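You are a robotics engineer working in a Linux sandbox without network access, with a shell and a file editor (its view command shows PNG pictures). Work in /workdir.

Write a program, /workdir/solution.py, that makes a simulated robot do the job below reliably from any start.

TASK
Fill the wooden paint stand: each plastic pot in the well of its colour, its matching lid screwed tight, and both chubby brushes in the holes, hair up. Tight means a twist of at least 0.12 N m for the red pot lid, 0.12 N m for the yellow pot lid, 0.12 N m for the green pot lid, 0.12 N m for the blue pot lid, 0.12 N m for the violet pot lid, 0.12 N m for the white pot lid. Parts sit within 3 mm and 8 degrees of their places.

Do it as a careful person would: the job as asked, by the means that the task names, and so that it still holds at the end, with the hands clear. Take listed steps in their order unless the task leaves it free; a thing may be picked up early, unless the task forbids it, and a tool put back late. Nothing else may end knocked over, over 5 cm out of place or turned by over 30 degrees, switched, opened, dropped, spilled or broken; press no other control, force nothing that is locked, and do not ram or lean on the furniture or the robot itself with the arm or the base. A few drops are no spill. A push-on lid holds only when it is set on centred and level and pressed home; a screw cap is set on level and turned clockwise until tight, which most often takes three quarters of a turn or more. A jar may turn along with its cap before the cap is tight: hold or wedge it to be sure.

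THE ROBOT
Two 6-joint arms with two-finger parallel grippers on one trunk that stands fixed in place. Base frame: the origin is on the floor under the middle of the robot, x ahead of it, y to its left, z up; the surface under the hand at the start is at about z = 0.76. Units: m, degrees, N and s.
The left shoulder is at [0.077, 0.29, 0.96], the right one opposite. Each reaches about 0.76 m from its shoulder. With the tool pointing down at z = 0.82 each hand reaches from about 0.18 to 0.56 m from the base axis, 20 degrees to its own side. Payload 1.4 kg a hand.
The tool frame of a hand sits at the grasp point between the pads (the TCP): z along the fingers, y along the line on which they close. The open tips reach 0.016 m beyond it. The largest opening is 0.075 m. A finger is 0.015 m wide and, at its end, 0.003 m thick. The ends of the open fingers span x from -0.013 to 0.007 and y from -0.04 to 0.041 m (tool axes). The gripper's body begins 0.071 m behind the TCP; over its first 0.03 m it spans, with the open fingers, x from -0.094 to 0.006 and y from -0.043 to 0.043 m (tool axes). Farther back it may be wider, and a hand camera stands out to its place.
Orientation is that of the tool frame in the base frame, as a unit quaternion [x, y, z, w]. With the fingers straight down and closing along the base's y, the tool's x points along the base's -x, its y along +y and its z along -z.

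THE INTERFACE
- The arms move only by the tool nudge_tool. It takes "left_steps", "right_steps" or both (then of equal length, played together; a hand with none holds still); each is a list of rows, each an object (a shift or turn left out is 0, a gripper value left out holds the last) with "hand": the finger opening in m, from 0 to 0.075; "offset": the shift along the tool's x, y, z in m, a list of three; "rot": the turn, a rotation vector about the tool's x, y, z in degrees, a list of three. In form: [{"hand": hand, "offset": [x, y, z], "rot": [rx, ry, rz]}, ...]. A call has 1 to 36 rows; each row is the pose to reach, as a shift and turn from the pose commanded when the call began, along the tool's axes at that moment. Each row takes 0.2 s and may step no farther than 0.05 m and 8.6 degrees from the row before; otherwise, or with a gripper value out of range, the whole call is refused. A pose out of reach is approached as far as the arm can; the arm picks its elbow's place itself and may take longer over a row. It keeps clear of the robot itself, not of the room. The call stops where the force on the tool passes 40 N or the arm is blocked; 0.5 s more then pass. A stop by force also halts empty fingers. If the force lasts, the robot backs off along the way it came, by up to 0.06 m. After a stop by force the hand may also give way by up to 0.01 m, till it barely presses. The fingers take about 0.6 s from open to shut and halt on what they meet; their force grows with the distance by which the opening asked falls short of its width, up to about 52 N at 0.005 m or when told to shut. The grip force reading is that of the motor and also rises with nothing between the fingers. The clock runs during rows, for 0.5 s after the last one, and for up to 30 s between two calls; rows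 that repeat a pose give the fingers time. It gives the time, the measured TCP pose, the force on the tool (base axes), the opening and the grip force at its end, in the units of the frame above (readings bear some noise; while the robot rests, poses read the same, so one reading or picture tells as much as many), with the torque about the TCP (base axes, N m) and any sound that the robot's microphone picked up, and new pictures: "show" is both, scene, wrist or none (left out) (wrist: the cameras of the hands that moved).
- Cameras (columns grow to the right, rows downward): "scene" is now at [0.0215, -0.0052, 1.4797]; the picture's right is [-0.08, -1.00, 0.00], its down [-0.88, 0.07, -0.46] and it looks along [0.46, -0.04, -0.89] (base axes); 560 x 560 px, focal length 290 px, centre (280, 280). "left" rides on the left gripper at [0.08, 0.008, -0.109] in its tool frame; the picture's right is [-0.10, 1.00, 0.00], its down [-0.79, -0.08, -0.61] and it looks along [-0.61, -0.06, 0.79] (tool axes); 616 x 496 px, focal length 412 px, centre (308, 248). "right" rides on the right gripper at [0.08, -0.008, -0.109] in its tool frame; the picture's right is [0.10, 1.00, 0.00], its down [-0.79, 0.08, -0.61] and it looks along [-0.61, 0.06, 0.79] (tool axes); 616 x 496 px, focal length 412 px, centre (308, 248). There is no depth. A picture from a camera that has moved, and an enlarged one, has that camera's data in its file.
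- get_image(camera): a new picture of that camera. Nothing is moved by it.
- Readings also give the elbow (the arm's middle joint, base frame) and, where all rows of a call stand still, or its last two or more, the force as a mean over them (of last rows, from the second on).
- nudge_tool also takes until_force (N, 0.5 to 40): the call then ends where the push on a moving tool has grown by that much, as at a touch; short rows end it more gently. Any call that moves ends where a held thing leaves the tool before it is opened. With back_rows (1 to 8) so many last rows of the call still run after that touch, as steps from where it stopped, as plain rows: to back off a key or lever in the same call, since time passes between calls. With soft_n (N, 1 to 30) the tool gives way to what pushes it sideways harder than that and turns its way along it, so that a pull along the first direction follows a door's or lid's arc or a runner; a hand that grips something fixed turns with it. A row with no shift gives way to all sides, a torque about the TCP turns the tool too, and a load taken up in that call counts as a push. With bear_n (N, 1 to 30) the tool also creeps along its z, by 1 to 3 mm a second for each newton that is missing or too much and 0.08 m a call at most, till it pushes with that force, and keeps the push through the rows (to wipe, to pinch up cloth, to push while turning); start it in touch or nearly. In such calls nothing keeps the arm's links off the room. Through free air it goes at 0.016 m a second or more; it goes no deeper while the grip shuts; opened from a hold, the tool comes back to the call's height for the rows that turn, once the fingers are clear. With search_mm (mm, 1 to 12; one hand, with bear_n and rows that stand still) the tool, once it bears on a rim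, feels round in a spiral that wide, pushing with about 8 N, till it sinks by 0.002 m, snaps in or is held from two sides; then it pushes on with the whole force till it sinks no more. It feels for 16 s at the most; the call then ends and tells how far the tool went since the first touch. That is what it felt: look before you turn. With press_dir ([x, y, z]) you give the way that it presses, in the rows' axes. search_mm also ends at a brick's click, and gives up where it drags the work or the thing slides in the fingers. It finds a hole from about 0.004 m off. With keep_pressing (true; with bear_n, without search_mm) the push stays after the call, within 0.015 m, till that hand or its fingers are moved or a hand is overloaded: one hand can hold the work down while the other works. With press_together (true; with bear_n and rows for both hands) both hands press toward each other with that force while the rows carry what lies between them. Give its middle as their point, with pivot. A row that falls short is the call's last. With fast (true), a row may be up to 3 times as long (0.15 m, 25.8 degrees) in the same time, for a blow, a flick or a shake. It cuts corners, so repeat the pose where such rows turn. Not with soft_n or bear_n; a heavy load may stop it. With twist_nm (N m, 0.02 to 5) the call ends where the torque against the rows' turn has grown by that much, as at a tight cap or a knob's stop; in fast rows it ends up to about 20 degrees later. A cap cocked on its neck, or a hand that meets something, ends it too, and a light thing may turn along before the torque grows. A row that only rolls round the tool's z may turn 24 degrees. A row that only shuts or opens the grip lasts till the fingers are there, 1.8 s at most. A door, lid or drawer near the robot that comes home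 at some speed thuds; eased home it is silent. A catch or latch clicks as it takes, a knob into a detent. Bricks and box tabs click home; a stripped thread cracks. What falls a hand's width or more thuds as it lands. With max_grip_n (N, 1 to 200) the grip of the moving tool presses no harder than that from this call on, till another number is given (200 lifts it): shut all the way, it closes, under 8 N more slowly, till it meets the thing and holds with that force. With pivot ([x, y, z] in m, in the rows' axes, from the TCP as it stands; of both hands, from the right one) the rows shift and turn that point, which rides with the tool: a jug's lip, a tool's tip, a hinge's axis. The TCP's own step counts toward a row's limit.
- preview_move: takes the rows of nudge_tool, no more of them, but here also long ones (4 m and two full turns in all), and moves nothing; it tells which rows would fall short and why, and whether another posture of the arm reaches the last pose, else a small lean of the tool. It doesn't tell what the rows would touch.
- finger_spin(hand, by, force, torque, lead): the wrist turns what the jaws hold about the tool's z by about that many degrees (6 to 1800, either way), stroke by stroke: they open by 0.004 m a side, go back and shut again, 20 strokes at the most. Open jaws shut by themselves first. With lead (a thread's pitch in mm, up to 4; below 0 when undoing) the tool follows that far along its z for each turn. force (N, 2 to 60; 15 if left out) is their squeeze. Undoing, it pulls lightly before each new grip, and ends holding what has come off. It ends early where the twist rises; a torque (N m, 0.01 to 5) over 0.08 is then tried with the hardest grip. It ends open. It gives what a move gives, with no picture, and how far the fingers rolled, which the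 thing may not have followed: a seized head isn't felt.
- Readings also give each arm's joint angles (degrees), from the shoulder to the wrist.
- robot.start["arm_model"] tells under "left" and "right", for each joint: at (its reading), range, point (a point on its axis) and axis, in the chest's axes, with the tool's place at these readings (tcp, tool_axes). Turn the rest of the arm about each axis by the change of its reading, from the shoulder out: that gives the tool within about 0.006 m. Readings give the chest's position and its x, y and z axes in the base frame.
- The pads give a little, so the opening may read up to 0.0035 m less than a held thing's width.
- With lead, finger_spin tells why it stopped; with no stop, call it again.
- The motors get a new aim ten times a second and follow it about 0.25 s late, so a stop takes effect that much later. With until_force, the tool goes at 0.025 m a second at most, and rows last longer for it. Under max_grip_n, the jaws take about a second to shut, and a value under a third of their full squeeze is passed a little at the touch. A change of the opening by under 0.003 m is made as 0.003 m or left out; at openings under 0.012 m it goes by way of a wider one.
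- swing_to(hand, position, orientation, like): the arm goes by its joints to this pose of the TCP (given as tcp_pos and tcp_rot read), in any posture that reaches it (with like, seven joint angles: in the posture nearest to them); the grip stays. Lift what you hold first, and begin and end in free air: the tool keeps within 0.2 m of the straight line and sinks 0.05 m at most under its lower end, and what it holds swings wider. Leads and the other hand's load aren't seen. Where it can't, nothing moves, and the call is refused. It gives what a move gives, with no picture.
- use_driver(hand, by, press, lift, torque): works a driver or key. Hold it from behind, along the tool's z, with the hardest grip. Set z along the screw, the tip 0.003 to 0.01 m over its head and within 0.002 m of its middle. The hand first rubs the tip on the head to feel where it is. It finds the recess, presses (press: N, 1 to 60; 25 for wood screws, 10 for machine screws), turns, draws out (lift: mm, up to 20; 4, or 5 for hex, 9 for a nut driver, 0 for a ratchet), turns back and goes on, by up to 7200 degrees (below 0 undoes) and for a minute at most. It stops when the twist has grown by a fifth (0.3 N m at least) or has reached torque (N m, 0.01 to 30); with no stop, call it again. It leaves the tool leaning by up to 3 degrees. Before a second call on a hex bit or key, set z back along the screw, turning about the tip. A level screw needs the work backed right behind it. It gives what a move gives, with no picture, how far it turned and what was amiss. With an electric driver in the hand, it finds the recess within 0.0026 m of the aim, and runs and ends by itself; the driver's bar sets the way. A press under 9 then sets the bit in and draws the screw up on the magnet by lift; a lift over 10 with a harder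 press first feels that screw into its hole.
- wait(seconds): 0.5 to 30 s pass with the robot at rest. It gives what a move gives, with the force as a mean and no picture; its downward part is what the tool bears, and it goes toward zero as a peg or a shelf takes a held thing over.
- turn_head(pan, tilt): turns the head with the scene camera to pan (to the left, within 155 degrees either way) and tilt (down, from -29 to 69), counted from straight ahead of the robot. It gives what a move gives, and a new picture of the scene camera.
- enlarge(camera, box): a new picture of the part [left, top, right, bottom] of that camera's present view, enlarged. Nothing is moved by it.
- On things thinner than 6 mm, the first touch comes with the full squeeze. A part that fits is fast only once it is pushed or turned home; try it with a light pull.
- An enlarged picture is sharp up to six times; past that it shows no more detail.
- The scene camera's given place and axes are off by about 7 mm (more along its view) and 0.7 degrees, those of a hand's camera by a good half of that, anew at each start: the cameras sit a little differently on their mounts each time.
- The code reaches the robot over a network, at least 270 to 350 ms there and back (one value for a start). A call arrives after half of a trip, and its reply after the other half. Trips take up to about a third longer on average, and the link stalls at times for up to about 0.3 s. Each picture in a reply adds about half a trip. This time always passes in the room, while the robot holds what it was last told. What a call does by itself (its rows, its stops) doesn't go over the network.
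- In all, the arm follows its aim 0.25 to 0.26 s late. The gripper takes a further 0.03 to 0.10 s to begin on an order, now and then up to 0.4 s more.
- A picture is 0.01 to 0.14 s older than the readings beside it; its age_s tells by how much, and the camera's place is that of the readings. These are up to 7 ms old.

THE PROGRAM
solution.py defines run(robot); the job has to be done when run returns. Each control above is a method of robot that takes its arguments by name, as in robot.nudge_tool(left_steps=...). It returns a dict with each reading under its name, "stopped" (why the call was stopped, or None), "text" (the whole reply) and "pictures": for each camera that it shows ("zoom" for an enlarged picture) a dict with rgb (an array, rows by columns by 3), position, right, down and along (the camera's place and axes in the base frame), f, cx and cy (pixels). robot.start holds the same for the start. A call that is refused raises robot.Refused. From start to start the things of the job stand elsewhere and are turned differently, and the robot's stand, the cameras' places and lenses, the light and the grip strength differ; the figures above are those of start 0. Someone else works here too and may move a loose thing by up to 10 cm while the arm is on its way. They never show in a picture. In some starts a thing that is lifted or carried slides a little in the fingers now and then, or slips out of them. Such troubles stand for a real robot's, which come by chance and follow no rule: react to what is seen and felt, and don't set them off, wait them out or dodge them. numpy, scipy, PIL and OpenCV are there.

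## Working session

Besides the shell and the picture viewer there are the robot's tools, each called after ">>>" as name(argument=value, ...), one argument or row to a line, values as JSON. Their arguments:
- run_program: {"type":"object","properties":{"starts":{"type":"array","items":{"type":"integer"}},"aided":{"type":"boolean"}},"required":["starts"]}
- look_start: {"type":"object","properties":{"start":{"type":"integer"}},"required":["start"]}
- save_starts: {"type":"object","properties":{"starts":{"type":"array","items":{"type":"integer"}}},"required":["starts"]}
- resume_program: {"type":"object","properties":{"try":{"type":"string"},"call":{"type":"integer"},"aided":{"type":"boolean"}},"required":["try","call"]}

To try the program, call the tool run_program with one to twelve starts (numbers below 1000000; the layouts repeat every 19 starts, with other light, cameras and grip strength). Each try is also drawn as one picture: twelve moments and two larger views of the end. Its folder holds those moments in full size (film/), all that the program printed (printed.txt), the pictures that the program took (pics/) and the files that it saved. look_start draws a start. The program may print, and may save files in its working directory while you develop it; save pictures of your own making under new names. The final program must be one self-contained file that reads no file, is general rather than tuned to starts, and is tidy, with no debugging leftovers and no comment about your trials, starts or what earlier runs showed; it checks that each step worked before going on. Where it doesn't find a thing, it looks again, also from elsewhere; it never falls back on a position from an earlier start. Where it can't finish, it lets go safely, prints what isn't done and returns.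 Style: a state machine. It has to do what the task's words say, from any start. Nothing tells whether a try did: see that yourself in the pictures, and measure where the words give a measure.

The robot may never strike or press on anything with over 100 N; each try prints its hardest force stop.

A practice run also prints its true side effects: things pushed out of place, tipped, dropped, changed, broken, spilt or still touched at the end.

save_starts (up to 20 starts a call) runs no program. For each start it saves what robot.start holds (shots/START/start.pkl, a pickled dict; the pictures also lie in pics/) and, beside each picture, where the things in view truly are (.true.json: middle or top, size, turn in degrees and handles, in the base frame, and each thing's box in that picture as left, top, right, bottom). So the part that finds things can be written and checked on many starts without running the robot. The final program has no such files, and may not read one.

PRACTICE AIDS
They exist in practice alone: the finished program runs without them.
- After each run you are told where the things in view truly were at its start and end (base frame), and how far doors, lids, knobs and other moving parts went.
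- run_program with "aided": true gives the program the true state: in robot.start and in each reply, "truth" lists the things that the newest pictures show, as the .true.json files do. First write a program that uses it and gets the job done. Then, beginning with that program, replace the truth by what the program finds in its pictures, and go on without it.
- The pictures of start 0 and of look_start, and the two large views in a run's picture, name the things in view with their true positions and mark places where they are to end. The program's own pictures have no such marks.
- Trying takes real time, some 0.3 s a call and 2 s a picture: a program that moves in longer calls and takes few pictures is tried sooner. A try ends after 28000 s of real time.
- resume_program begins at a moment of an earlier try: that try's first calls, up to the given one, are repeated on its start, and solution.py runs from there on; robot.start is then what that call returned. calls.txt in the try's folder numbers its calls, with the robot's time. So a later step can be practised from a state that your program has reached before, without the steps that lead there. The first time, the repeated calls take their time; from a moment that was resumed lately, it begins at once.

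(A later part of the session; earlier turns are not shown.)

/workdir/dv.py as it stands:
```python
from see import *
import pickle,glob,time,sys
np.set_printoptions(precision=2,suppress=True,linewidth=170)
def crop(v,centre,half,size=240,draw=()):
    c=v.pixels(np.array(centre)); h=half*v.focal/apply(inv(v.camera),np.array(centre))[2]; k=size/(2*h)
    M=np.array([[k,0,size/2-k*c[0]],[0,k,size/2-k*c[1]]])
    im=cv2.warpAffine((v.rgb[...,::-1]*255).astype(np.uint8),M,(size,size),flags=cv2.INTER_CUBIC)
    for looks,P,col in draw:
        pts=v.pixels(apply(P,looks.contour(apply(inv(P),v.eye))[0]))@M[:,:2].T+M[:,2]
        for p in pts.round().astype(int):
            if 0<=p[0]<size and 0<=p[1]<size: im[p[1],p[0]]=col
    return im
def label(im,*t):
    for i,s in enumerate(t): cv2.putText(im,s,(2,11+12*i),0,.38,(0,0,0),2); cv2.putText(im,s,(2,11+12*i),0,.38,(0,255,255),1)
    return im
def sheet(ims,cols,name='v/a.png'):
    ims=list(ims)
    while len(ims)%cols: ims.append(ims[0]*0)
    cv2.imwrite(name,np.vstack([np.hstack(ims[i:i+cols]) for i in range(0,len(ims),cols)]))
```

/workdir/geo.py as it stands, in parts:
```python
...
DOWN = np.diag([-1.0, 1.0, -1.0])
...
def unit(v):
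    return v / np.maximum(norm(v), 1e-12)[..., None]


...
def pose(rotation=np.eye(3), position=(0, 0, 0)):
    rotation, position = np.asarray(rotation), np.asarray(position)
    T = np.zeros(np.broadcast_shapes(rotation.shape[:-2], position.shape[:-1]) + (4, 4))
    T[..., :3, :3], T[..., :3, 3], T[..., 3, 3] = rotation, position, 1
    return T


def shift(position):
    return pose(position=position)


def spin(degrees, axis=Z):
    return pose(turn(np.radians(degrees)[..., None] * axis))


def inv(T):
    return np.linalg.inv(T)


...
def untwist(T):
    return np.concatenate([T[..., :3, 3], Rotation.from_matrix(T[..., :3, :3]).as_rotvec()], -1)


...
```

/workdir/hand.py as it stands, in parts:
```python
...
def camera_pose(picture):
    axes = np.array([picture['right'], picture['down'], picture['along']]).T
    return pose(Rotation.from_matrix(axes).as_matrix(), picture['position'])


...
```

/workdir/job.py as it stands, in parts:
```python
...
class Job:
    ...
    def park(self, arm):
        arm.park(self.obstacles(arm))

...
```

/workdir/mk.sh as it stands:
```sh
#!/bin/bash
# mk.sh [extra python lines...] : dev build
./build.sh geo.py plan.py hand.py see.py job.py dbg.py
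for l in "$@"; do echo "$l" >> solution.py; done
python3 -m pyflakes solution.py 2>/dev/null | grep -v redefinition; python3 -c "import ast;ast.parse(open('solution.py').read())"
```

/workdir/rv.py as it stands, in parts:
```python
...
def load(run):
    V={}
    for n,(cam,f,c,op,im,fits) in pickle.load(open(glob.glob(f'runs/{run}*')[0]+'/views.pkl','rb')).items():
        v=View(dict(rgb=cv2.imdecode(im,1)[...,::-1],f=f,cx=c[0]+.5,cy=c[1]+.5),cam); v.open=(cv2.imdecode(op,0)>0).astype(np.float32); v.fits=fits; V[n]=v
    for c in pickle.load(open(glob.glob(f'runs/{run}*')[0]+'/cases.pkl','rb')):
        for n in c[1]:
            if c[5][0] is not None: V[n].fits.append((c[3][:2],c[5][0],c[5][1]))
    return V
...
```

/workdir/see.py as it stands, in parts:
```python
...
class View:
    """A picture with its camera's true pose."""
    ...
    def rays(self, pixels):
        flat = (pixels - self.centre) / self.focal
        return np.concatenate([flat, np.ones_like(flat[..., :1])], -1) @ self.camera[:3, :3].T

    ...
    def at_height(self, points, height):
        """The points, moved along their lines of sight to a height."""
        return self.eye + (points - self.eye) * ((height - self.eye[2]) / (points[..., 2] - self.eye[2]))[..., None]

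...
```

>>> resume_program(
  try="021_start2",
  call=156,
  aided=true,
)

```text
start 2: the program ran to its end; ended at 428 s after 64 calls; force stops 0; side effects: pot red is still touched; lid red is still touched; picture: runs/022_start2/film.png
truly, at the start (base frame, m): red paint pot middle [0.461, 0.356, 0.787], turned 59.0 degrees; yellow paint pot middle [0.359, 0.438, 0.787], turned 10.0 degrees; green paint pot middle [0.318, 0.256, 0.787], turned -175.0 degrees; blue paint pot middle [0.476, 0.289, 0.787], turned 36.0 degrees; violet paint pot middle [0.345, 0.381, 0.787], turned -25.0 degrees; white paint pot middle [0.473, 0.43, 0.787], turned -160.0 degrees; chubby paintbrush middle [0.397, 0.192, 0.784], turned -94.0 degrees; chubby paintbrush middle [0.407, -0.176, 0.784], turned -93.0 degrees; red pot lid middle [0.318, -0.223, 0.774], turned 175.0 degrees; yellow pot lid middle [0.475, -0.428, 0.772], turned 179.0 degrees; green pot lid middle [0.405, -0.241, 0.774], turned -7.0 degrees; blue pot lid middle [0.432, -0.318, 0.774], turned 113.0 degrees; violet pot lid middle [0.464, -0.257, 0.774], turned 92.0 degrees; white pot lid middle [0.34, -0.403, 0.774], turned 37.0 degrees; paint stand middle [0.415, 0.0, 0.774], turned -90.0 degrees; paint pot board middle [0.405, 0.305, 0.771], turned -94.0 degrees
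truly, at the end (base frame, m): red paint pot middle [0.345, -0.005, 0.938], turned 0.0 degrees; yellow paint pot middle [0.359, 0.438, 0.787], turned 10.0 degrees; green paint pot middle [0.318, 0.256, 0.787], turned -175.0 degrees; blue paint pot middle [0.476, 0.289, 0.787], turned 36.0 degrees; violet paint pot middle [0.345, 0.381, 0.787], turned -25.0 degrees; white paint pot middle [0.473, 0.43, 0.787], turned -160.0 degrees; chubby paintbrush middle [0.397, 0.192, 0.784], turned -94.0 degrees; chubby paintbrush middle [0.407, -0.177, 0.784], turned -93.0 degrees; red pot lid middle [0.345, -0.02, 0.938], turned 1.0 degrees; green pot lid middle [0.405, -0.241, 0.774], turned -7.0 degrees; white pot lid middle [0.339, -0.403, 0.774], turned 37.0 degrees; paint stand middle [0.415, 0.0, 0.774], turned -90.0 degrees; wide flat paintbrush middle [0.563, -0.119, 0.794], turned 64.0 degrees; mixing cup middle [0.582, -0.086, 0.775], turned -91.0 degrees; violet paint jar middle [0.605, -0.017, 0.779], turned -98.0 degrees; lid board middle [0.401, -0.287, 0.771], turned -93.0 degrees
m0.78 err [-3.5 -1.   2.3] tilt 90/90
  #166 held right red jar 2 moved [-0.7  1.6 -2.5] 1.1 deg m0.61 err [-0.6 -0.1 -1.4] tilt 91/90
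  #173 take left red jar grip [-0.8  0.  16.9] lean 180/-0.0 w 34.6
rel x 40.075197552426246
 0 Mturn 0.00 Mhold -0.02 roll -0.0 -0.0 dq6 0.0 0.0 [-0.8 -0.  -0.3] yaw -1.0 1.0 w 35.8 34.6
 2 Mturn -0.08 Mhold -0.09 roll 1.2 -0.1 dq6 1.4 -0.2 [-0.6 -0.2 -0.9] yaw -1.0 1.0 w 35.8 34.6
 4 Mturn -0.14 Mhold -0.06 roll 3.2 -0.3 dq6 3.5 -0.3 [-1.1 -0.7 -0.1] yaw -1.0 0.0 w 35.8 34.6
 6 Mturn -0.12 Mhold -0.10 roll 5.3 -0.5 dq6 5.3 -0.7 [-1.  -0.4 -0.9] yaw -1.0 0.0 w 35.8 34.6
 8 Mturn -0.16 Mhold -0.10 roll 6.9 -0.5 dq6 6.9 -0.7 [-1.7  0.4 -0.5] yaw -1.0 0.0 w 35.8 34.6
10 Mturn -0.11 Mhold -0.05 roll 8.9 -0.5 dq6 9.2 -0.4 [ 1.3 -0.6 -1.2] yaw -1.0 0.0 w 35.8 34.6
12 Mturn -0.17 Mhold -0.14 roll 10.7 -0.5 dq6 10.0 -0.5 [ 1.1  0.4 -0.1] yaw -1.0 1.0 w 35.8 34.6
14 Mturn -0.22 Mhold -0.19 roll 12.9 -0.6 dq6 12.8 -0.5 [-1.7  0.1 -0.9] yaw -1.0 0.0 w 35.8 34.6
16 Mturn -0.20 Mhold -0.13 roll 14.6 -0.6 dq6 14.8 -0.6 [-0.9 -0.6 -1.3] yaw -1.0 0.0 w 35.8 34.6
18 Mturn -0.21 Mhold -0.18 roll 16.8 -0.7 dq6 16.6 -0.6 [-1.1 -0.2  0.1] yaw -1.0 0.0 w 35.8 34.6
20 Mturn -0.23 Mhold -0.18 roll 18.6 -0.7 dq6 18.2 -0.6 [-1.1 -0.9  1.2] yaw -1.0 0.0 w 35.8 34.6
22 Mturn -0.21 Mhold -0.17 roll 20.6 -0.7 dq6 20.3 -0.7 [ 0.3  0.  -1.4] yaw -1.0 0.0 w 35.8 34.6
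24 Mturn -0.30 Mhold -0.21 roll 22.5 -1.0 dq6 22.4 -0.9 [-0.8  0.4 -0.8] yaw -1.0 0.0 w 35.8 34.6
26 Mturn -0.47 Mhold -0.37 roll 23.5 -1.8 dq6 23.5 -1.7 [-1.6  1.1 -0.4] yaw 0.0 0.0 w 35.8 34.6
28 Mturn -0.66 Mhold -0.61 roll 24.8 -2.8 dq6 24.6 -2.4 [-2.2  0.1 -2. ] yaw 0.0 0.0 w 35.8 34.6
30 Mturn -0.73 Mhold -0.62 roll 25.6 -3.3 dq6 25.0 -3.1 [-1.9 -0.7 -0.7] yaw 0.0 1.0 w 35.8 34.6
32 Mturn -0.71 Mhold -0.70 roll 27.8 -3.7 dq6 27.4 -3.6 [-2.8 -0.1 -1.2] yaw 0.0 1.0 w 35.8 34.6
34 Mturn -0.62 Mhold -0.57 roll 30.0 -3.8 dq6 29.2 -3.5 [-1.4  0.9  0.1] yaw 0.0 1.0 w 35.8 34.6
36 Mturn -0.68 Mhold -0.60 roll 31.8 -3.7 dq6 31.3 -3.3 [-2.1  1.4 -0.4] yaw 0.0 1.0 w 35.8 34.6
38 Mturn -0.83 Mhold -0.67 roll 33.3 -3.7 dq6 32.9 -3.3 [-3.1  0.1 -1.5] yaw 0.0 1.0 w 35.8 34.3
40 Mturn -0.82 Mhold -0.72 roll 34.6 -4.0 dq6 34.3 -3.5 [-1.9  1.  -0.5] yaw 0.0 1.0 w 35.8 34.3
42 Mturn -0.88 Mhold -0.86 roll 36.2 -4.6 dq6 36.2 -4.1 [-2.3  1.1 -0.6] yaw 0.0 1.0 w 35.8 34.3
44 Mturn -0.87 Mhold -0.81 roll 37.8 -4.8 dq6 38.3 -4.1 [-2.5  1.2 -0.4] yaw 0.0 1.0 w 35.8 34.6
END #220 t=427 real=53 done 0 troubles 0
```

```bash
cd /workdir; python3 - <<'E'
from rv import *
import json
V=load('021'); v=V[208]
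def edge_plane(v,p0,p1):
    r=v.rays(np.array([p0,p1],float)); n=unit(np.cross(*r)); return n,n@v.eye
# edge in 208 (shown at 420 px wide)
k=616/420; n1,d1=edge_plane(v,(322*k,0),(67*k,337*k))
D=pickle.load(open('runs/017_start4/data.pkl','rb')); h=View(D['scene'][0],camera_pose(D['scene'][0]))
n2,d2=edge_plane(h,(150*.8,443*.8),(568*.8,443*.8))
p=np.linalg.solve([n1,n2,Y],[d1,d2,0]); print(p)
for px in [(150,443),(568,443),(104,586),(608,586),(355,555)]:
    print(h.at_height(h.eye+h.rays(np.array(px)*.8),p[2]))
E
ls runs/021_start2/film | head -20
```

```text
[0.16 0.   0.86]
[0.16 0.42 0.86]
[ 0.16 -0.45  0.86]
[-0.07  0.41  0.86]
[-0.07 -0.43  0.86]
[-0.03 -0.01  0.86]
00_0s.png
01_35s.png
02_67s.png
03_112s.png
04_143s.png
05_181s.png
06_227s.png
07_282s.png
08_350s.png
09_487s.png
10_604s.png
11_730s.png
```

View /workdir/runs/021_start2/film.png

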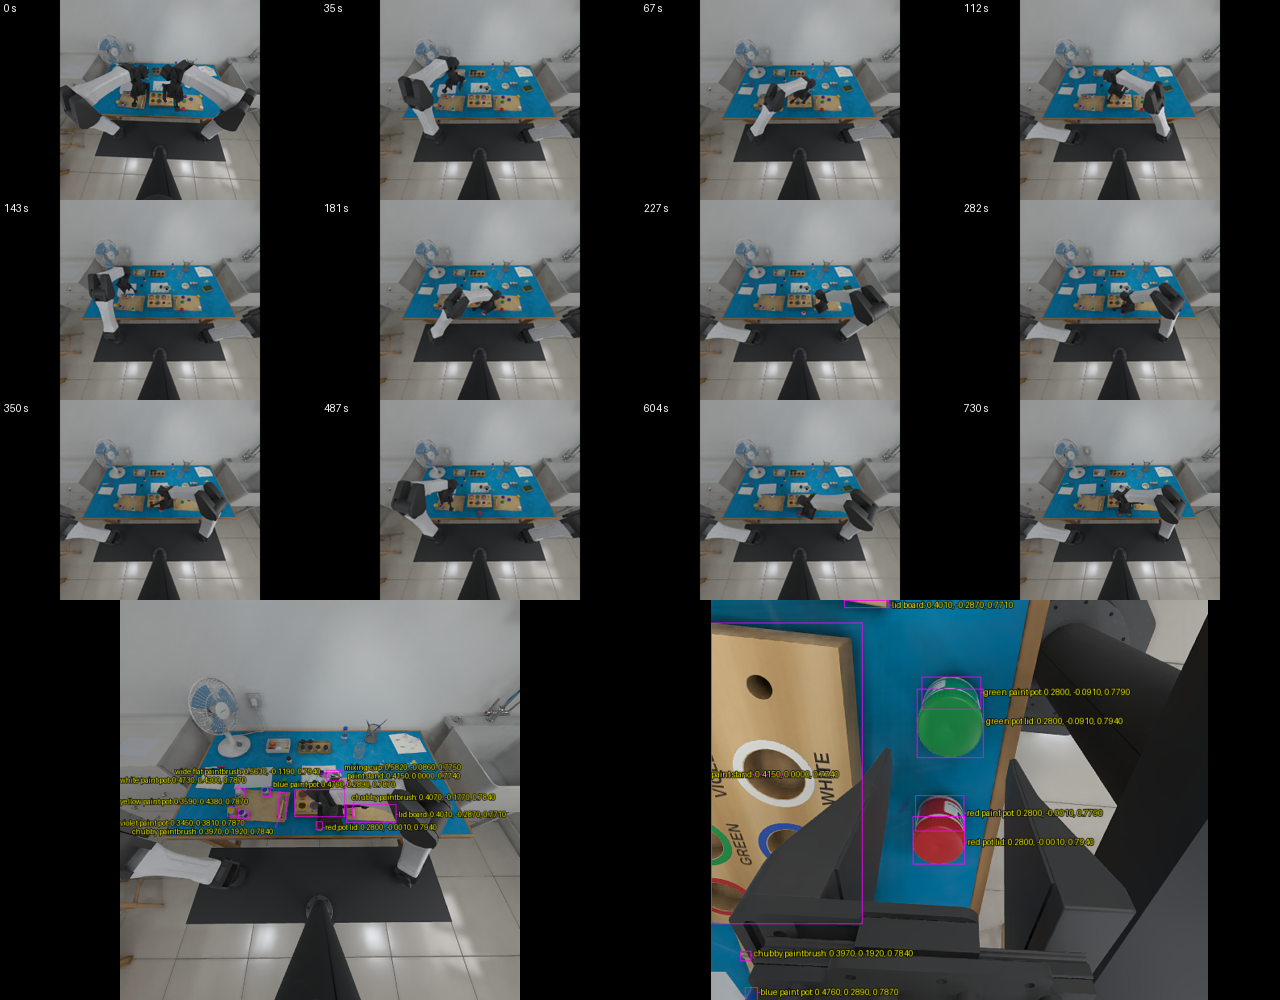

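```bash
cd /workdir; cat > x2.py <<'E'
def run(robot):
    J=Job(robot); L,R=J.arms
    L.park([])
    for yaw in (0,-40,100):
      for z in (.79,.81,.83,.85,.88):
        T=spin(float(yaw))@pose(DOWN); 
        goals=[shift([.33,-.06,z+.1])@T]+[shift([x,-.06,z])@T for x in np.arange(.33,.13,-.01)]
        ways=untwist(inv(R.command)@np.array(goals))
        r=robot.preview_move(right_steps=[{'offset':w[:3].tolist(),'rot':np.degrees(w[3:]).tolist()} for w in ways])
        print(yaw,z,r['text'][:230].replace('\n',' '))
E
./mk.sh "$(cat x2.py)"; python3 - <<'E'
from rv import *
D=pickle.load(open('runs/017_start4/data.pkl','rb')); im=D['scene'][0]['rgb'][330:490,60:500,::-1]
cv2.imwrite('v/a.png',cv2.resize((255*(im/255.)**.5).astype(np.uint8),None,fx=3,fy=3,interpolation=cv2.INTER_CUBIC))
E
```

```text
(no output)
```

>>> run_program(
  starts=[5],
  aided=true,
)

```text
start 5: the program ran to its end; ended at 13 s after 17 calls; force stops 0; side effects: none; picture: runs/023_start5/film.png
truly, at the start (base frame, m): red paint pot middle [0.235, 0.271, 0.783], turned 1.0 degrees; yellow paint pot middle [0.241, 0.205, 0.783], turned -2.0 degrees; green paint pot middle [0.383, 0.16, 0.787], turned 30.0 degrees; blue paint pot middle [0.259, 0.337, 0.787], turned 16.0 degrees; violet paint pot middle [0.322, 0.28, 0.787], turned -18.0 degrees; white paint pot middle [0.441, 0.341, 0.783], turned -172.0 degrees; chubby paintbrush middle [0.35, 0.105, 0.784], turned -87.0 degrees; chubby paintbrush middle [0.298, -0.289, 0.784], turned -84.0 degrees; red pot lid middle [0.235, -0.38, 0.774], turned -11.0 degrees; yellow pot lid middle [0.34, -0.527, 0.774], turned 129.0 degrees; green pot lid middle [0.375, -0.409, 0.774], turned 1.0 degrees; blue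 pot lid middle [0.271, -0.431, 0.774], turned -84.0 degrees; violet pot lid middle [0.299, -0.349, 0.774], turned -75.0 degrees; white pot lid middle [0.235, -0.491, 0.774], turned -89.0 degrees; paint stand middle [0.365, -0.1, 0.774], turned -90.0 degrees; paint pot board middle [0.344, 0.218, 0.771], turned -87.0 degrees
truly, at the end (base frame, m): red paint pot middle [0.235, 0.271, 0.783], turned 1.0 degrees; yellow paint pot middle [0.241, 0.205, 0.783], turned -2.0 degrees; green paint pot middle [0.383, 0.16, 0.787], turned 30.0 degrees; blue paint pot middle [0.259, 0.337, 0.787], turned 16.0 degrees; violet paint pot middle [0.322, 0.28, 0.787], turned -18.0 degrees; white paint pot middle [0.441, 0.341, 0.783], turned -172.0 degrees; chubby paintbrush middle [0.35, 0.105, 0.784], turned -87.0 degrees; chubby paintbrush middle [0.298, -0.289, 0.784], turned -84.0 degrees; red pot lid middle [0.235, -0.38, 0.774], turned -11.0 degrees; yellow pot lid middle [0.34, -0.527, 0.774], turned 129.0 degrees; green pot lid middle [0.375, -0.409, 0.774], turned 1.0 degrees; blue pot lid middle [0.271, -0.431, 0.774], turned -84.0 degrees; violet pot lid middle [0.299, -0.349, 0.774], turned -75.0 degrees; white pot lid middle [0.235, -0.491, 0.774], turned -89.0 degrees; paint stand middle [0.365, -0.1, 0.774], turned -90.0 degrees; wide flat paintbrush middle [0.513, -0.219, 0.794], turned 64.0 degrees
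0 0.79 right hand would fall short: row 19, 20, 21 (row 19: the arm would meet the robot's body; short by 0.011 m and 0.0 degrees; no clear posture reaches the last pose from here)
0 0.81 right hand would fall short: row 19, 20, 21 (row 19: the arm would meet the robot's body; short by 0.011 m and 0.0 degrees; no clear posture reaches the last pose from here)
0 0.83 right hand would fall short: row 19, 20, 21 (row 19: the arm would meet the robot's body; short by 0.01 m and 0.0 degrees; no clear posture reaches the last pose from here)
0 0.85 right hand would fall short: row 19, 20, 21 (row 19: the arm would meet the robot's body; short by 0.01 m and 0.0 degrees; no clear posture reaches the last pose from here)
0 0.88 every row is in reach
-40 0.79 right hand would fall short: row 15, 16, 17, 18, 19, 20, 21 (row 15: the arm would meet the robot's body; short by 0.009 m and 0.0 degrees; no clear posture reaches the last pose from here)
-40 0.81 right hand would fall short: row 15, 16, 17, 18, 19, 20, 21 (row 15: the arm would meet the robot's body; short by 0.008 m and 0.0 degrees; no clear posture reaches the last pose from here)
-40 0.83 right hand would fall short: row 16, 17, 18, 19, 20, 21 (row 16: the arm would meet the robot's body; short by 0.012 m and 0.0 degrees; no clear posture reaches the last pose from here)
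-40 0.85 right hand would fall short: row 16, 17, 18, 19, 20, 21 (row 16: the arm would meet the robot's body; short by 0.007 m and 0.0 degrees; no clear posture reaches the last pose from here)
-40 0.88 every row is in reach
100 0.79 right hand would fall short: row 12, 13, 14, 15, 16, 17, 18, 19, 20, 21 (row 12: the arm would meet the robot's body; short by 0.012 m and 0.0 degrees; no clear posture reaches the last pose from here)
100 0.81 right hand would fall short: row 12, 13, 14, 15, 16, 17, 18, 19, 20, 21 (row 12: the arm would meet the robot's body; short by 0.007 m and 0.0 degrees; no clear posture reaches the last pose from here)
100 0.83 right hand would fall short: row 14, 15, 16, 17, 18, 19, 20, 21 (row 14: the arm would meet the robot's body; short by 0.011 m and 0.0 degrees; no clear posture reaches the last pose from here)
100 0.85 right hand would fall short: row 15, 16, 17, 18, 19, 20, 21 (row 15: the arm would meet the robot's body; short by 0.012 m and 0.0 degrees; no clear posture reaches the last pose from here)
100 0.88 every row is in reach
```

```bash
cd /workdir && ls && wc -l geo.py plan.py hand.py see.py job.py dbg.py && cat geo.py plan.py
```

```text
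build.sh
cal.pkl
dbg.py
dv.py
exp.py
geo.py
hand.py
job.py
kin.py
lib.py
m1.py
m2.py
m3.py
m4.py
m5.py
m6.py
mk.sh
off.py
old
pics
plan.py
runs
rv.py
see.py
sheet.py
shots
solution.py
start0
t1.py
t10.py
t11.py
t12.py
t13.py
t14.py
t15.py
t16.py
t17.py
t2.py
t3.py
t4.py
t5.py
t6.py
t7.py
t8.py
t9.py
v
vis.py
x1.py
x2.py
  196 geo.py
  145 plan.py
  168 hand.py
  427 see.py
  521 job.py
  106 dbg.py
 1563 total
from collections import Counter
from itertools import combinations, product

import cv2
import numpy as np
from numpy.lib.stride_tricks import sliding_window_view
from scipy.ndimage import maximum_filter
from scipy.optimize import least_squares
from scipy.spatial import ConvexHull
from scipy.spatial.transform import Rotation

# ---------------------------------------------------------------- geometry

X, Y, Z = np.eye(3)
DOWN = np.diag([-1.0, 1.0, -1.0])


def norm(v):
    return np.linalg.norm(v, axis=-1)


def unit(v):
    return v / np.maximum(norm(v), 1e-12)[..., None]


def angle(a, b):
    return np.degrees(np.arccos(np.clip((unit(a) * unit(b)).sum(-1), -1, 1)))


def ramp(x, zero, one):
    return np.clip((x - zero) / (one - zero), 0, 1)


def turn(vector):
    """Rotation matrix, or a stack of them, for a rotation vector."""
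    vector = np.asarray(vector, float)
    return Rotation.from_rotvec(vector.reshape(-1, 3)).as_matrix().reshape(vector.shape + (3,))


def pose(rotation=np.eye(3), position=(0, 0, 0)):
    rotation, position = np.asarray(rotation), np.asarray(position)
    T = np.zeros(np.broadcast_shapes(rotation.shape[:-2], position.shape[:-1]) + (4, 4))
    T[..., :3, :3], T[..., :3, 3], T[..., 3, 3] = rotation, position, 1
    return T


def shift(position):
    return pose(position=position)


def spin(degrees, axis=Z):
    return pose(turn(np.radians(degrees)[..., None] * axis))


def inv(T):
    return np.linalg.inv(T)


def apply(T, points):
    """Points moved by a pose, or by each of a stack of poses."""
    points = np.asarray(points)
    moved = np.atleast_2d(points) @ np.swapaxes(T[..., :3, :3], -1, -2) + T[..., None, :3, 3]
    return moved if points.ndim > 1 else moved[..., 0, :]


def twist(x):
    """Pose for a shift and a rotation vector."""
    return pose(turn(x[..., 3:6]), x[..., :3])


def untwist(T):
    return np.concatenate([T[..., :3, 3], Rotation.from_matrix(T[..., :3, :3]).as_rotvec()], -1)


def along(axis, position):
    """A pose at a position whose z is the given axis."""
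    axis = unit(np.asarray(axis, float))
    y = unit(np.cross(axis, np.where(np.abs(axis[..., :1]) < 0.9, X, Y)))
    return pose(np.stack([np.cross(y, axis), y, axis], -1), position)


def aligned(T, goal):
    """The goal, spun about its z so as to differ least from T."""
    R = goal[:3, :3].T @ T[:3, :3]
    return goal @ spin(np.degrees(np.arctan2(R[1, 0] - R[0, 1], R[0, 0] + R[1, 1])))


def line(A, B, step):
    """Poses on the straight way from A to B, at most a step apart."""
    way = untwist(inv(A) @ B)
    count = int(max(norm(way[:3]) / step, np.degrees(norm(way[3:])) / min(7, 500 * step))) + 1
    return A @ twist(np.linspace(0, 1, count + 1)[1:, None] * way)


def box(low, high):
    return np.array(list(product(*zip(low, high))))


def circle(radius, height=0.0, count=48):
    a = np.arange(count) * 2 * np.pi / count
    return np.stack([radius * np.cos(a), radius * np.sin(a), height + 0 * a], -1)


# ---------------------------------------------------------------- arm model

SHOULDER_OUT, UPPER_ARM, FOREARM, WRIST = 0.02, 0.264, 0.2523, 0.0739
FOREARM_BEND = np.radians(13.76)
WRIST_TO_TCP = np.array([0.044, 0, 0.1664])
JOINT_LOW = np.radians([-130, -80, 28, -87, -81, -117])
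JOINT_HIGH = np.radians([130, 115, 170, 87, 81, 117])


def links(q):
    """Elbow, wrist and tool for joint angles, seen from the arm's root."""
    yaw = turn(q[..., :1] * Z)
    pitches = np.cumsum(q[..., 1:4], -1) - [0, FOREARM_BEND, 0]
    upper, fore, hand = (yaw @ turn(pitches[..., i, None] * Y) for i in range(3))
    elbow = SHOULDER_OUT * yaw[..., 0] + UPPER_ARM * upper[..., 2]
    wrist = elbow + FOREARM * fore[..., 2]
    tool = hand @ turn(q[..., 4:5] * X) @ turn(q[..., 5:] * Z)
    return elbow, wrist, pose(tool, wrist + WRIST * hand[..., 2] + tool @ WRIST_TO_TCP)


def joint_angles(T):
    """Joint angles for a tool pose seen from the arm's root; the elbow is up."""
    centre = T[..., :3, 3] - T[..., :3, :3] @ WRIST_TO_TCP
    yaw = np.arctan2(centre[..., 1], centre[..., 0])
    R = turn(-yaw[..., None] * Z) @ T[..., :3, :3]
    pitch = np.arctan2(R[..., 0, 2], R[..., 2, 2]) % (2 * np.pi)
    side = -np.arcsin(np.clip(R[..., 1, 2], -1, 1))
    roll = np.arctan2(R[..., 1, 0], R[..., 1, 1])
    out = norm(centre[..., :2]) - SHOULDER_OUT - WRIST * np.sin(pitch)
    up = centre[..., 2] - WRIST * np.cos(pitch)
    bend = np.arccos(np.clip((out**2 + up**2 - UPPER_ARM**2 - FOREARM**2) / (2 * UPPER_ARM * FOREARM), -1, 1))
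    lift = np.arctan2(out, up) - np.arctan2(FOREARM * np.sin(bend), UPPER_ARM + FOREARM * np.cos(bend))
    elbow = bend + FOREARM_BEND
    return np.stack([yaw, lift, elbow, pitch - lift - elbow, side, roll], -1)


class ArmModel:
    """Where the tool truly is for a reading: root, joint, sag and camera-mount errors, learnt from pictures."""

    MEAN = np.r_[np.zeros(12), np.radians([0.03, 0.05, 0.4, 0.4]), np.zeros(6)]
    SPREAD = np.r_[[0.01] * 3, np.radians([1, 1, 1, 0.7, 1.2, 1.5, 2.5, 2.5, 2.5]),
                   np.radians([0.05, 0.15, 0.3, 0.4]), [0.004] * 3, np.radians([0.35] * 3)]

    def __init__(self, root, mount):
        self.root, self.nominal_mount = shift(root), mount
        self.errors = self.MEAN

    @property
    def mount(self):
        return self.nominal_mount @ twist(self.errors[16:])

    def bend(self, q):
        """How far the joints truly stand from their readings."""
        elbow, wrist, tool = links(q)
        hand = apply(tool, [-0.04, 0, -0.11])
        radial = turn(q[..., :1] * Z)[..., 0]
        e, w, h = ((p * radial).sum(-1) for p in (elbow, wrist, hand))
        sideways = -np.cross(radial, hand)[..., 2] * np.cos(q[..., 1:4].sum(-1))
        load = [0 * e, 11 * e + 13 * w + 11 * h, 13 * (w - e) + 11 * (h - e), 11 * (h - w), 7 * sideways, 0 * e]
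        return self.errors[6:12] + np.stack(load, -1) * np.r_[0, self.errors[12:16], 0]

    def joints_read(self, read):
        return joint_angles(inv(self.root) @ read)

    def read(self, q):
        return self.root @ links(q)[2]

    def true(self, q):
        return self.root @ twist(self.errors[:6]) @ links(q + self.bend(q))[2]

    def joints(self, true):
        """The joint readings at which the tool has this true pose."""
        q = joint_angles(inv(self.root @ twist(self.errors[:6])) @ true)
        return q - self.bend(q - self.errors[6:12])

    def margin(self, true):
        """Degrees to the nearest joint limit, leaving the sag aside."""
        q = joint_angles(inv(self.root @ twist(self.errors[:6])) @ true) - self.errors[6:12]
        return np.degrees(np.minimum(q - JOINT_LOW, JOINT_HIGH - q).min(-1))

    def learn(self, q, cameras):
        """Fits the errors to true camera poses at joint readings; gives the worst miss in metres."""
        weight = 1 / np.r_[[0.0006] * 3, np.radians([0.12] * 3)]

        def misses(errors):
            self.errors = errors
            return untwist(self.nominal_mount @ inv(cameras) @ self.true(q) @ self.mount @ inv(self.nominal_mount))

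        def misfit(errors):
            return np.r_[(misses(errors) * weight).ravel(), (errors - self.MEAN) / self.SPREAD]

        best = least_squares(misfit, self.errors, x_scale=self.SPREAD, loss='soft_l1', f_scale=3, max_nfev=10).x
        return norm(misses(best)[:, :3]).max()
from geo import *

# ---------------------------------------------------------------- the things, in the frame that the stand sets

TABLE, BOARD, STAND_TOP = 0.76, 0.768, 0.788
STAND_HALF = np.array([0.075, 0.125])
WELLS = {'red': (0.045, 0.087), 'green': (0.045, 0.022), 'violet': (0.045, -0.043),
         'yellow': (-0.026, 0.087), 'blue': (-0.026, 0.022), 'white': (-0.026, -0.043)}
HOLES = [(0.04, -0.1), (-0.03, -0.1)]
WELL_DEPTH, HOLE_DEPTH = 0.013, 0.02

# Radius and ends along the axis, which points to the mouth, the lid's top or the hair. A jar is a pot with its lid.
SIZES = {'pot': (0.018, -0.019, 0.019), 'lid': (0.0185, -0.006, 0.006),
         'jar': (0.0185, -0.019, 0.021), 'brush': (0.006, -0.078, 0.078)}


class Thing:
    def __init__(self, kind, colour, place):
        self.kind, self.colour, self.pose = kind, colour, place

    def __str__(self):
        return f'{self.colour} {self.kind}'

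    @property
    def radius(self):
        return SIZES[self.kind][0]

    @property
    def opening(self):
        """How wide the fingers open for it."""
        return 2 * self.radius + 0.016

    def outline(self):
        """Points on its surface, in its own frame."""
        radius, low, high = SIZES[self.kind]
        return np.vstack([circle(radius, z, 8) for z in np.linspace(low, high, int((high - low) / 0.015) + 2)])

    def bottom(self):
        return apply(self.pose, self.outline())[:, 2].min()

    def distance(self, points):
        radius, low, high = SIZES[self.kind]
        p = apply(inv(self.pose), points)
        return np.maximum(norm(p[..., :2]) - radius, np.abs(p[..., 2] - (low + high) / 2) - (high - low) / 2)


class Solid:
    """A convex obstacle given by its corners."""

    def __init__(self, corners):
        self.corners = corners
        self.planes = np.unique(ConvexHull(corners).equations.round(6), axis=0)

    def distance(self, points):
        return (points @ self.planes[:, :3].T + self.planes[:, 3]).max(-1)


def hand_parts(opening):
    """Corners of the convex parts of a hand in its tool frame, the fingers first."""
    def section(side, z, back, thickness):
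        return [(x, side * (opening / 2 + y), z) for x in (back, 0.006) for y in (0, thickness)]

    levels = [(0.016, -0.006, 0.003), (-0.02, -0.041, 0.009), (-0.071, -0.097, 0.028)]
    fingers = [np.array(section(side, *a) + section(side, *b)) for a, b in zip(levels, levels[1:]) for side in (1, -1)]
    return fingers + [box((-0.097, -0.045, -0.105), (0.008, 0.045, -0.071)),
                      box((-0.08, -0.036, -0.21), (-0.008, 0.036, -0.105)),
                      box((0.008, -0.014, -0.125), (0.07, 0.014, -0.1)),
                      box((0.07, -0.022, -0.136), (0.104, 0.022, -0.1))]


def filled(corners, step):
    """Points on and in a convex part."""
    return np.vstack([np.linspace(a, b, int(norm(a - b) / step) + 2) for a, b in combinations(corners, 2)])


def hand_outline(opening):
    """Points on and in a hand, in its tool frame."""
    points = np.vstack([filled(part, 0.014) for part in hand_parts(opening)])
    corners = np.vstack(hand_parts(opening))
    return np.vstack([corners, points[np.unique(np.round(points / 0.014), axis=0, return_index=True)[1]]])


def clearance(tools, outline, obstacles, floor=TABLE, enough=0.02):
    """For each tool pose, how far the outline stays from the floor and the obstacles."""
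    gap = np.minimum((tools[:, 2, :3] @ outline.T).min(1) + tools[:, 2, 3] - floor, enough)
    free = np.flatnonzero(gap > 0)
    points = apply(tools[free], outline).reshape(-1, 3)
    owner = np.repeat(free, len(outline))
    hulls = [o.corners if isinstance(o, Solid) else apply(o.pose, o.outline()) for o in obstacles]
    low = points[:, 2] < max([hull[:, 2].max() for hull in hulls], default=0) + enough
    points, owner = points[low], owner[low]
    for obstacle, hull in zip(obstacles, hulls):
        near = ((points > hull.min(0) - enough) & (points < hull.max(0) + enough)).all(1)
        np.minimum.at(gap, owner[near], obstacle.distance(points[near]))
    return gap


# ---------------------------------------------------------------- grasps

APPROACH = 0.06
SPINS = spin(np.arange(0, 360, 10.0))


def make_grasps(kind, places):
    """Tool poses in a thing's frame, up to a spin about its axis, and their merits.

    They lean every way from the axis, at places given as (height on the axis, distance ahead of the TCP, merit).
    """
    tools, merits = [], []
    palm = [Solid(part) for part in hand_parts(0)[4:]]
    outline = Thing(kind, None, None).outline()
    for lean, (height, ahead, merit) in product(np.arange(-180, 180, 7.5), places):
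        tool = pose(DOWN, height * Z) @ spin(lean, Y) @ shift(-ahead * Z)
        if min(part.distance(apply(inv(tool), outline)).min() for part in palm) > 0.008:
            tools.append(tool)
            merits.append(merit - 0.3 * abs(np.sin(np.radians(lean))) * (kind != 'brush'))
    return np.array(tools), np.array(merits)


GRASPS = {
    'pot': make_grasps('pot', [(-0.008, 0.008, -0.1), (-0.002, 0.008, 0)]),
    'lid': make_grasps('lid', [(h, 0.01, -30 * abs(h - 0.002)) for h in (-0.002, 0, 0.002, 0.004)]),
    'jar': make_grasps('jar', [(-0.008, 0.008, -0.1), (0.015, 0.009, 0)]),
    'brush': make_grasps('brush', [(h, a, -20 * abs(a - 0.006) - 3 * abs(h))
                                   for h in (-0.045, -0.02, 0.005, 0.025) for a in (0.006, 0.012)]),
}


def rate(model, tools, opening, obstacles, floor=TABLE, lift=0.03):
    """Merit of working at each tool pose: room at the joints and around the hand; -inf where there is none."""
    shape, tools = tools.shape[:-2], tools.reshape(-1, 4, 4)
    merits = np.full(len(tools), -np.inf)
    keep = np.flatnonzero(model.margin(tools) > 2)
    back = tools[keep] @ shift(-APPROACH * Z)
    margin = np.min([model.margin(T) for T in (tools[keep], back, shift(lift * Z) @ tools[keep])], 0)
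    keep, back, margin = keep[margin > 2], back[margin > 2], margin[margin > 2]
    outline = hand_outline(opening)
    gap = clearance(tools[keep], outline, [], floor)
    keep, back, margin = keep[gap > 0], back[gap > 0], margin[gap > 0]
    tips = outline[:, 2] > 0.008
    gap = np.min([clearance(T, outline[~tips], obstacles, floor) for T in (tools[keep], back)], 0)
    tip_gap = clearance(tools[keep], outline[tips], obstacles, floor - 0.002)
    merit = ramp(margin, 0, 12) + ramp(gap, 0, 0.008) + 0.5 * ramp(tip_gap, 0, 0.004)
    merits[keep] = np.where((gap > 0.002) & (tip_gap > 0.001), merit, -np.inf)
    return merits.reshape(shape)
```

```bash
cd /workdir && cat hand.py
```

```text
from plan import *

# ---------------------------------------------------------------- arms


STROKE_STEP = 6.0


class Trouble(Exception):
    """A step did not work."""


def camera_pose(picture):
    axes = np.array([picture['right'], picture['down'], picture['along']]).T
    return pose(Rotation.from_matrix(axes).as_matrix(), picture['position'])


class Arm:
    """One arm, moved in true poses of its tool."""

    def __init__(self, robot, side, readings):
        self.robot, self.side, self.readings = robot, side, readings
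        self.sign = 1 if side == 'left' else -1
        self.command = self.read
        self.model = ArmModel([0.06, 0.3 * self.sign, 0.96], inv(self.read) @ camera_pose(robot.start['pictures'][side]))
        self.rest = joint_angles(pose(DOWN, [0.27, 0, 0.04])) + np.radians([72 * self.sign, 0, 0, 0, 0, 0])
        self.lag = np.zeros(6)
        self.load = self.grip = None

    @property
    def read(self):
        return pose(Rotation.from_quat(self.readings[self.side + '_tcp_rot']).as_matrix(), self.readings[self.side + '_tcp_pos'])

    @property
    def joints(self):
        return self.model.joints_read(self.read)

    @property
    def tool(self):
        return self.model.true(self.joints)

    @property
    def aim(self):
        return self.model.true(self.model.joints_read(self.command))

    @property
    def camera(self):
        return self.tool @ self.model.mount

    @property
    def opening(self):
        return self.readings[self.side + '_grip_width']

    @property
    def torque(self):
        return np.dot(self.readings[self.side + '_moment'], self.read[:3, 2])

    @property
    def load_pose(self):
        return self.tool @ self.grip

    def outline(self):
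        """Points on the hand and its load, in the tool frame."""
        load = [apply(self.grip, self.load.outline())] if self.load else []
        return np.vstack([hand_outline(self.opening), *load])

    def solids(self):
        return [Solid(apply(self.tool, part)) for part in hand_parts(self.opening)]

    def nudge(self, rows, **options):
        reply = self.robot.nudge_tool(**{self.side + '_steps': rows}, **options)
        self.readings.update(reply)
        if reply['stopped'] or 'commanded pose is now' in reply['text']:
            self.command = self.read
        return reply

    def follow(self, path, **options):
        """Goes through true poses, a row for each; tells why it was stopped, if it was."""
        aims = [self.command]
        for aim in self.model.read(np.clip(self.model.joints(path), JOINT_LOW, JOINT_HIGH)):
            aims.extend(line(aims[-1], aim, 0.04))
        for first in range(1, len(aims), 24):
            part = np.array(aims[first:first + 24])
            ways, self.command = untwist(inv(self.command) @ part), part[-1]
            rows = [{'offset': way[:3].tolist(), 'rot': np.degrees(way[3:]).tolist()} for way in ways]
            stopped = self.nudge(rows, **options)['stopped']
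            if stopped:
                return stopped

    def go(self, path):
        stopped = self.follow(path)
        if stopped:
            raise Trouble(f'the {self.side} arm {stopped}')

    def move(self, goal, step=0.015):
        self.go(line(self.aim, goal, step))

    def glide(self, goal, stage=0.01):
        """Goes straight to a pose in short stages, aiming off by as much as the joints have been lagging."""
        way = line(self.tool, goal, stage / 2)
        for part in np.array_split(way, (len(way) + 1) // 2):
            lag = self.model.joints_read(self.command) - self.joints
            self.lag = 0.7 * lag + 0.3 * self.lag
            self.go(self.model.true(self.model.joints(part) + self.lag))

    def press(self, depth):
        """Aims lower by a depth, slowly; the soft joints turn that into about 0.3 N a millimetre."""
        self.move(shift(-depth * Z) @ self.aim, 0.0025)

    def travel(self, goal, obstacles):
        """Goes to a pose by the lowest way that clears the obstacles."""
        outline, start = self.outline(), self.aim

        def reached(poses):
            return np.clip(self.model.joints(poses), JOINT_LOW, JOINT_HIGH)

        def way(height):
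            def raised(T):
                return shift(np.maximum(0, height - apply(T, outline)[..., 2].min(-1))[..., None] * Z) @ T

            a, b = reached(raised(start)), reached(raised(goal))
            across = self.model.true(np.linspace(a, b, int(np.degrees(np.abs(b - a).max()) / 4) + 2))
            return self.model.true(reached(np.vstack([line(start, raised(start), 0.02), raised(across),
                                                      line(raised(goal), goal, 0.02)])))

        wanted = min(0.012, clearance(np.array([start, goal]), outline, obstacles).min() - 0.001)
        short = norm(goal[:3, 3] - start[:3, 3]) < 0.08
        tried = []
        for height in [TABLE] * int(short) + [0.825, 0.86, 0.9, 0.94, 0.98]:
            path = way(height)
            tried.append((clearance(path, outline, obstacles).min(), path))
            if tried[-1][0] >= wanted:
                break
        self.go(max(tried, key=lambda entry: entry[0])[1])

    def stroke(self, place, grasp):
        """The longest run of clockwise spins of a place through which the hand can keep a grasp."""
        spins = spin(-np.arange(0, 720, STROKE_STEP))
        runs = np.split(spins, np.flatnonzero(self.model.margin(place @ spins @ grasp) < 5))
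        return max((run[1:] for run in runs), key=len)

    def park(self, obstacles):
        if np.abs(self.joints - self.rest).max() > 0.1:
            self.travel(self.model.true(self.rest), obstacles)

    def settle(self):
        self.readings.update(self.robot.wait(seconds=0.5))

    def set_opening(self, opening):
        self.nudge([{'hand': opening}] * 2)

    def check_grip(self, thing):
        if not 0.72 * 2 * thing.radius - 0.001 < self.opening < 2 * thing.radius + 0.002:
            raise Trouble(f'the {self.side} hand does not hold the {thing}')

    def shut_on(self, thing):
        """Grips a thing, which the pads centre and square up between them."""
        self.set_opening(0)
        self.check_grip(thing)
        seen = inv(self.tool) @ thing.pose
        self.load, self.grip = thing, along(seen[:3, 2] * [1, 0, 1], seen[:3, 3] * [1, 0, 1])

    def release(self):
        """Opens the hand and draws it back."""
        thing, self.load = self.load, None
        thing.pose = self.load_pose
        self.set_opening(thing.opening)
        self.move(self.aim @ shift(-APPROACH * Z), 0.01)
```

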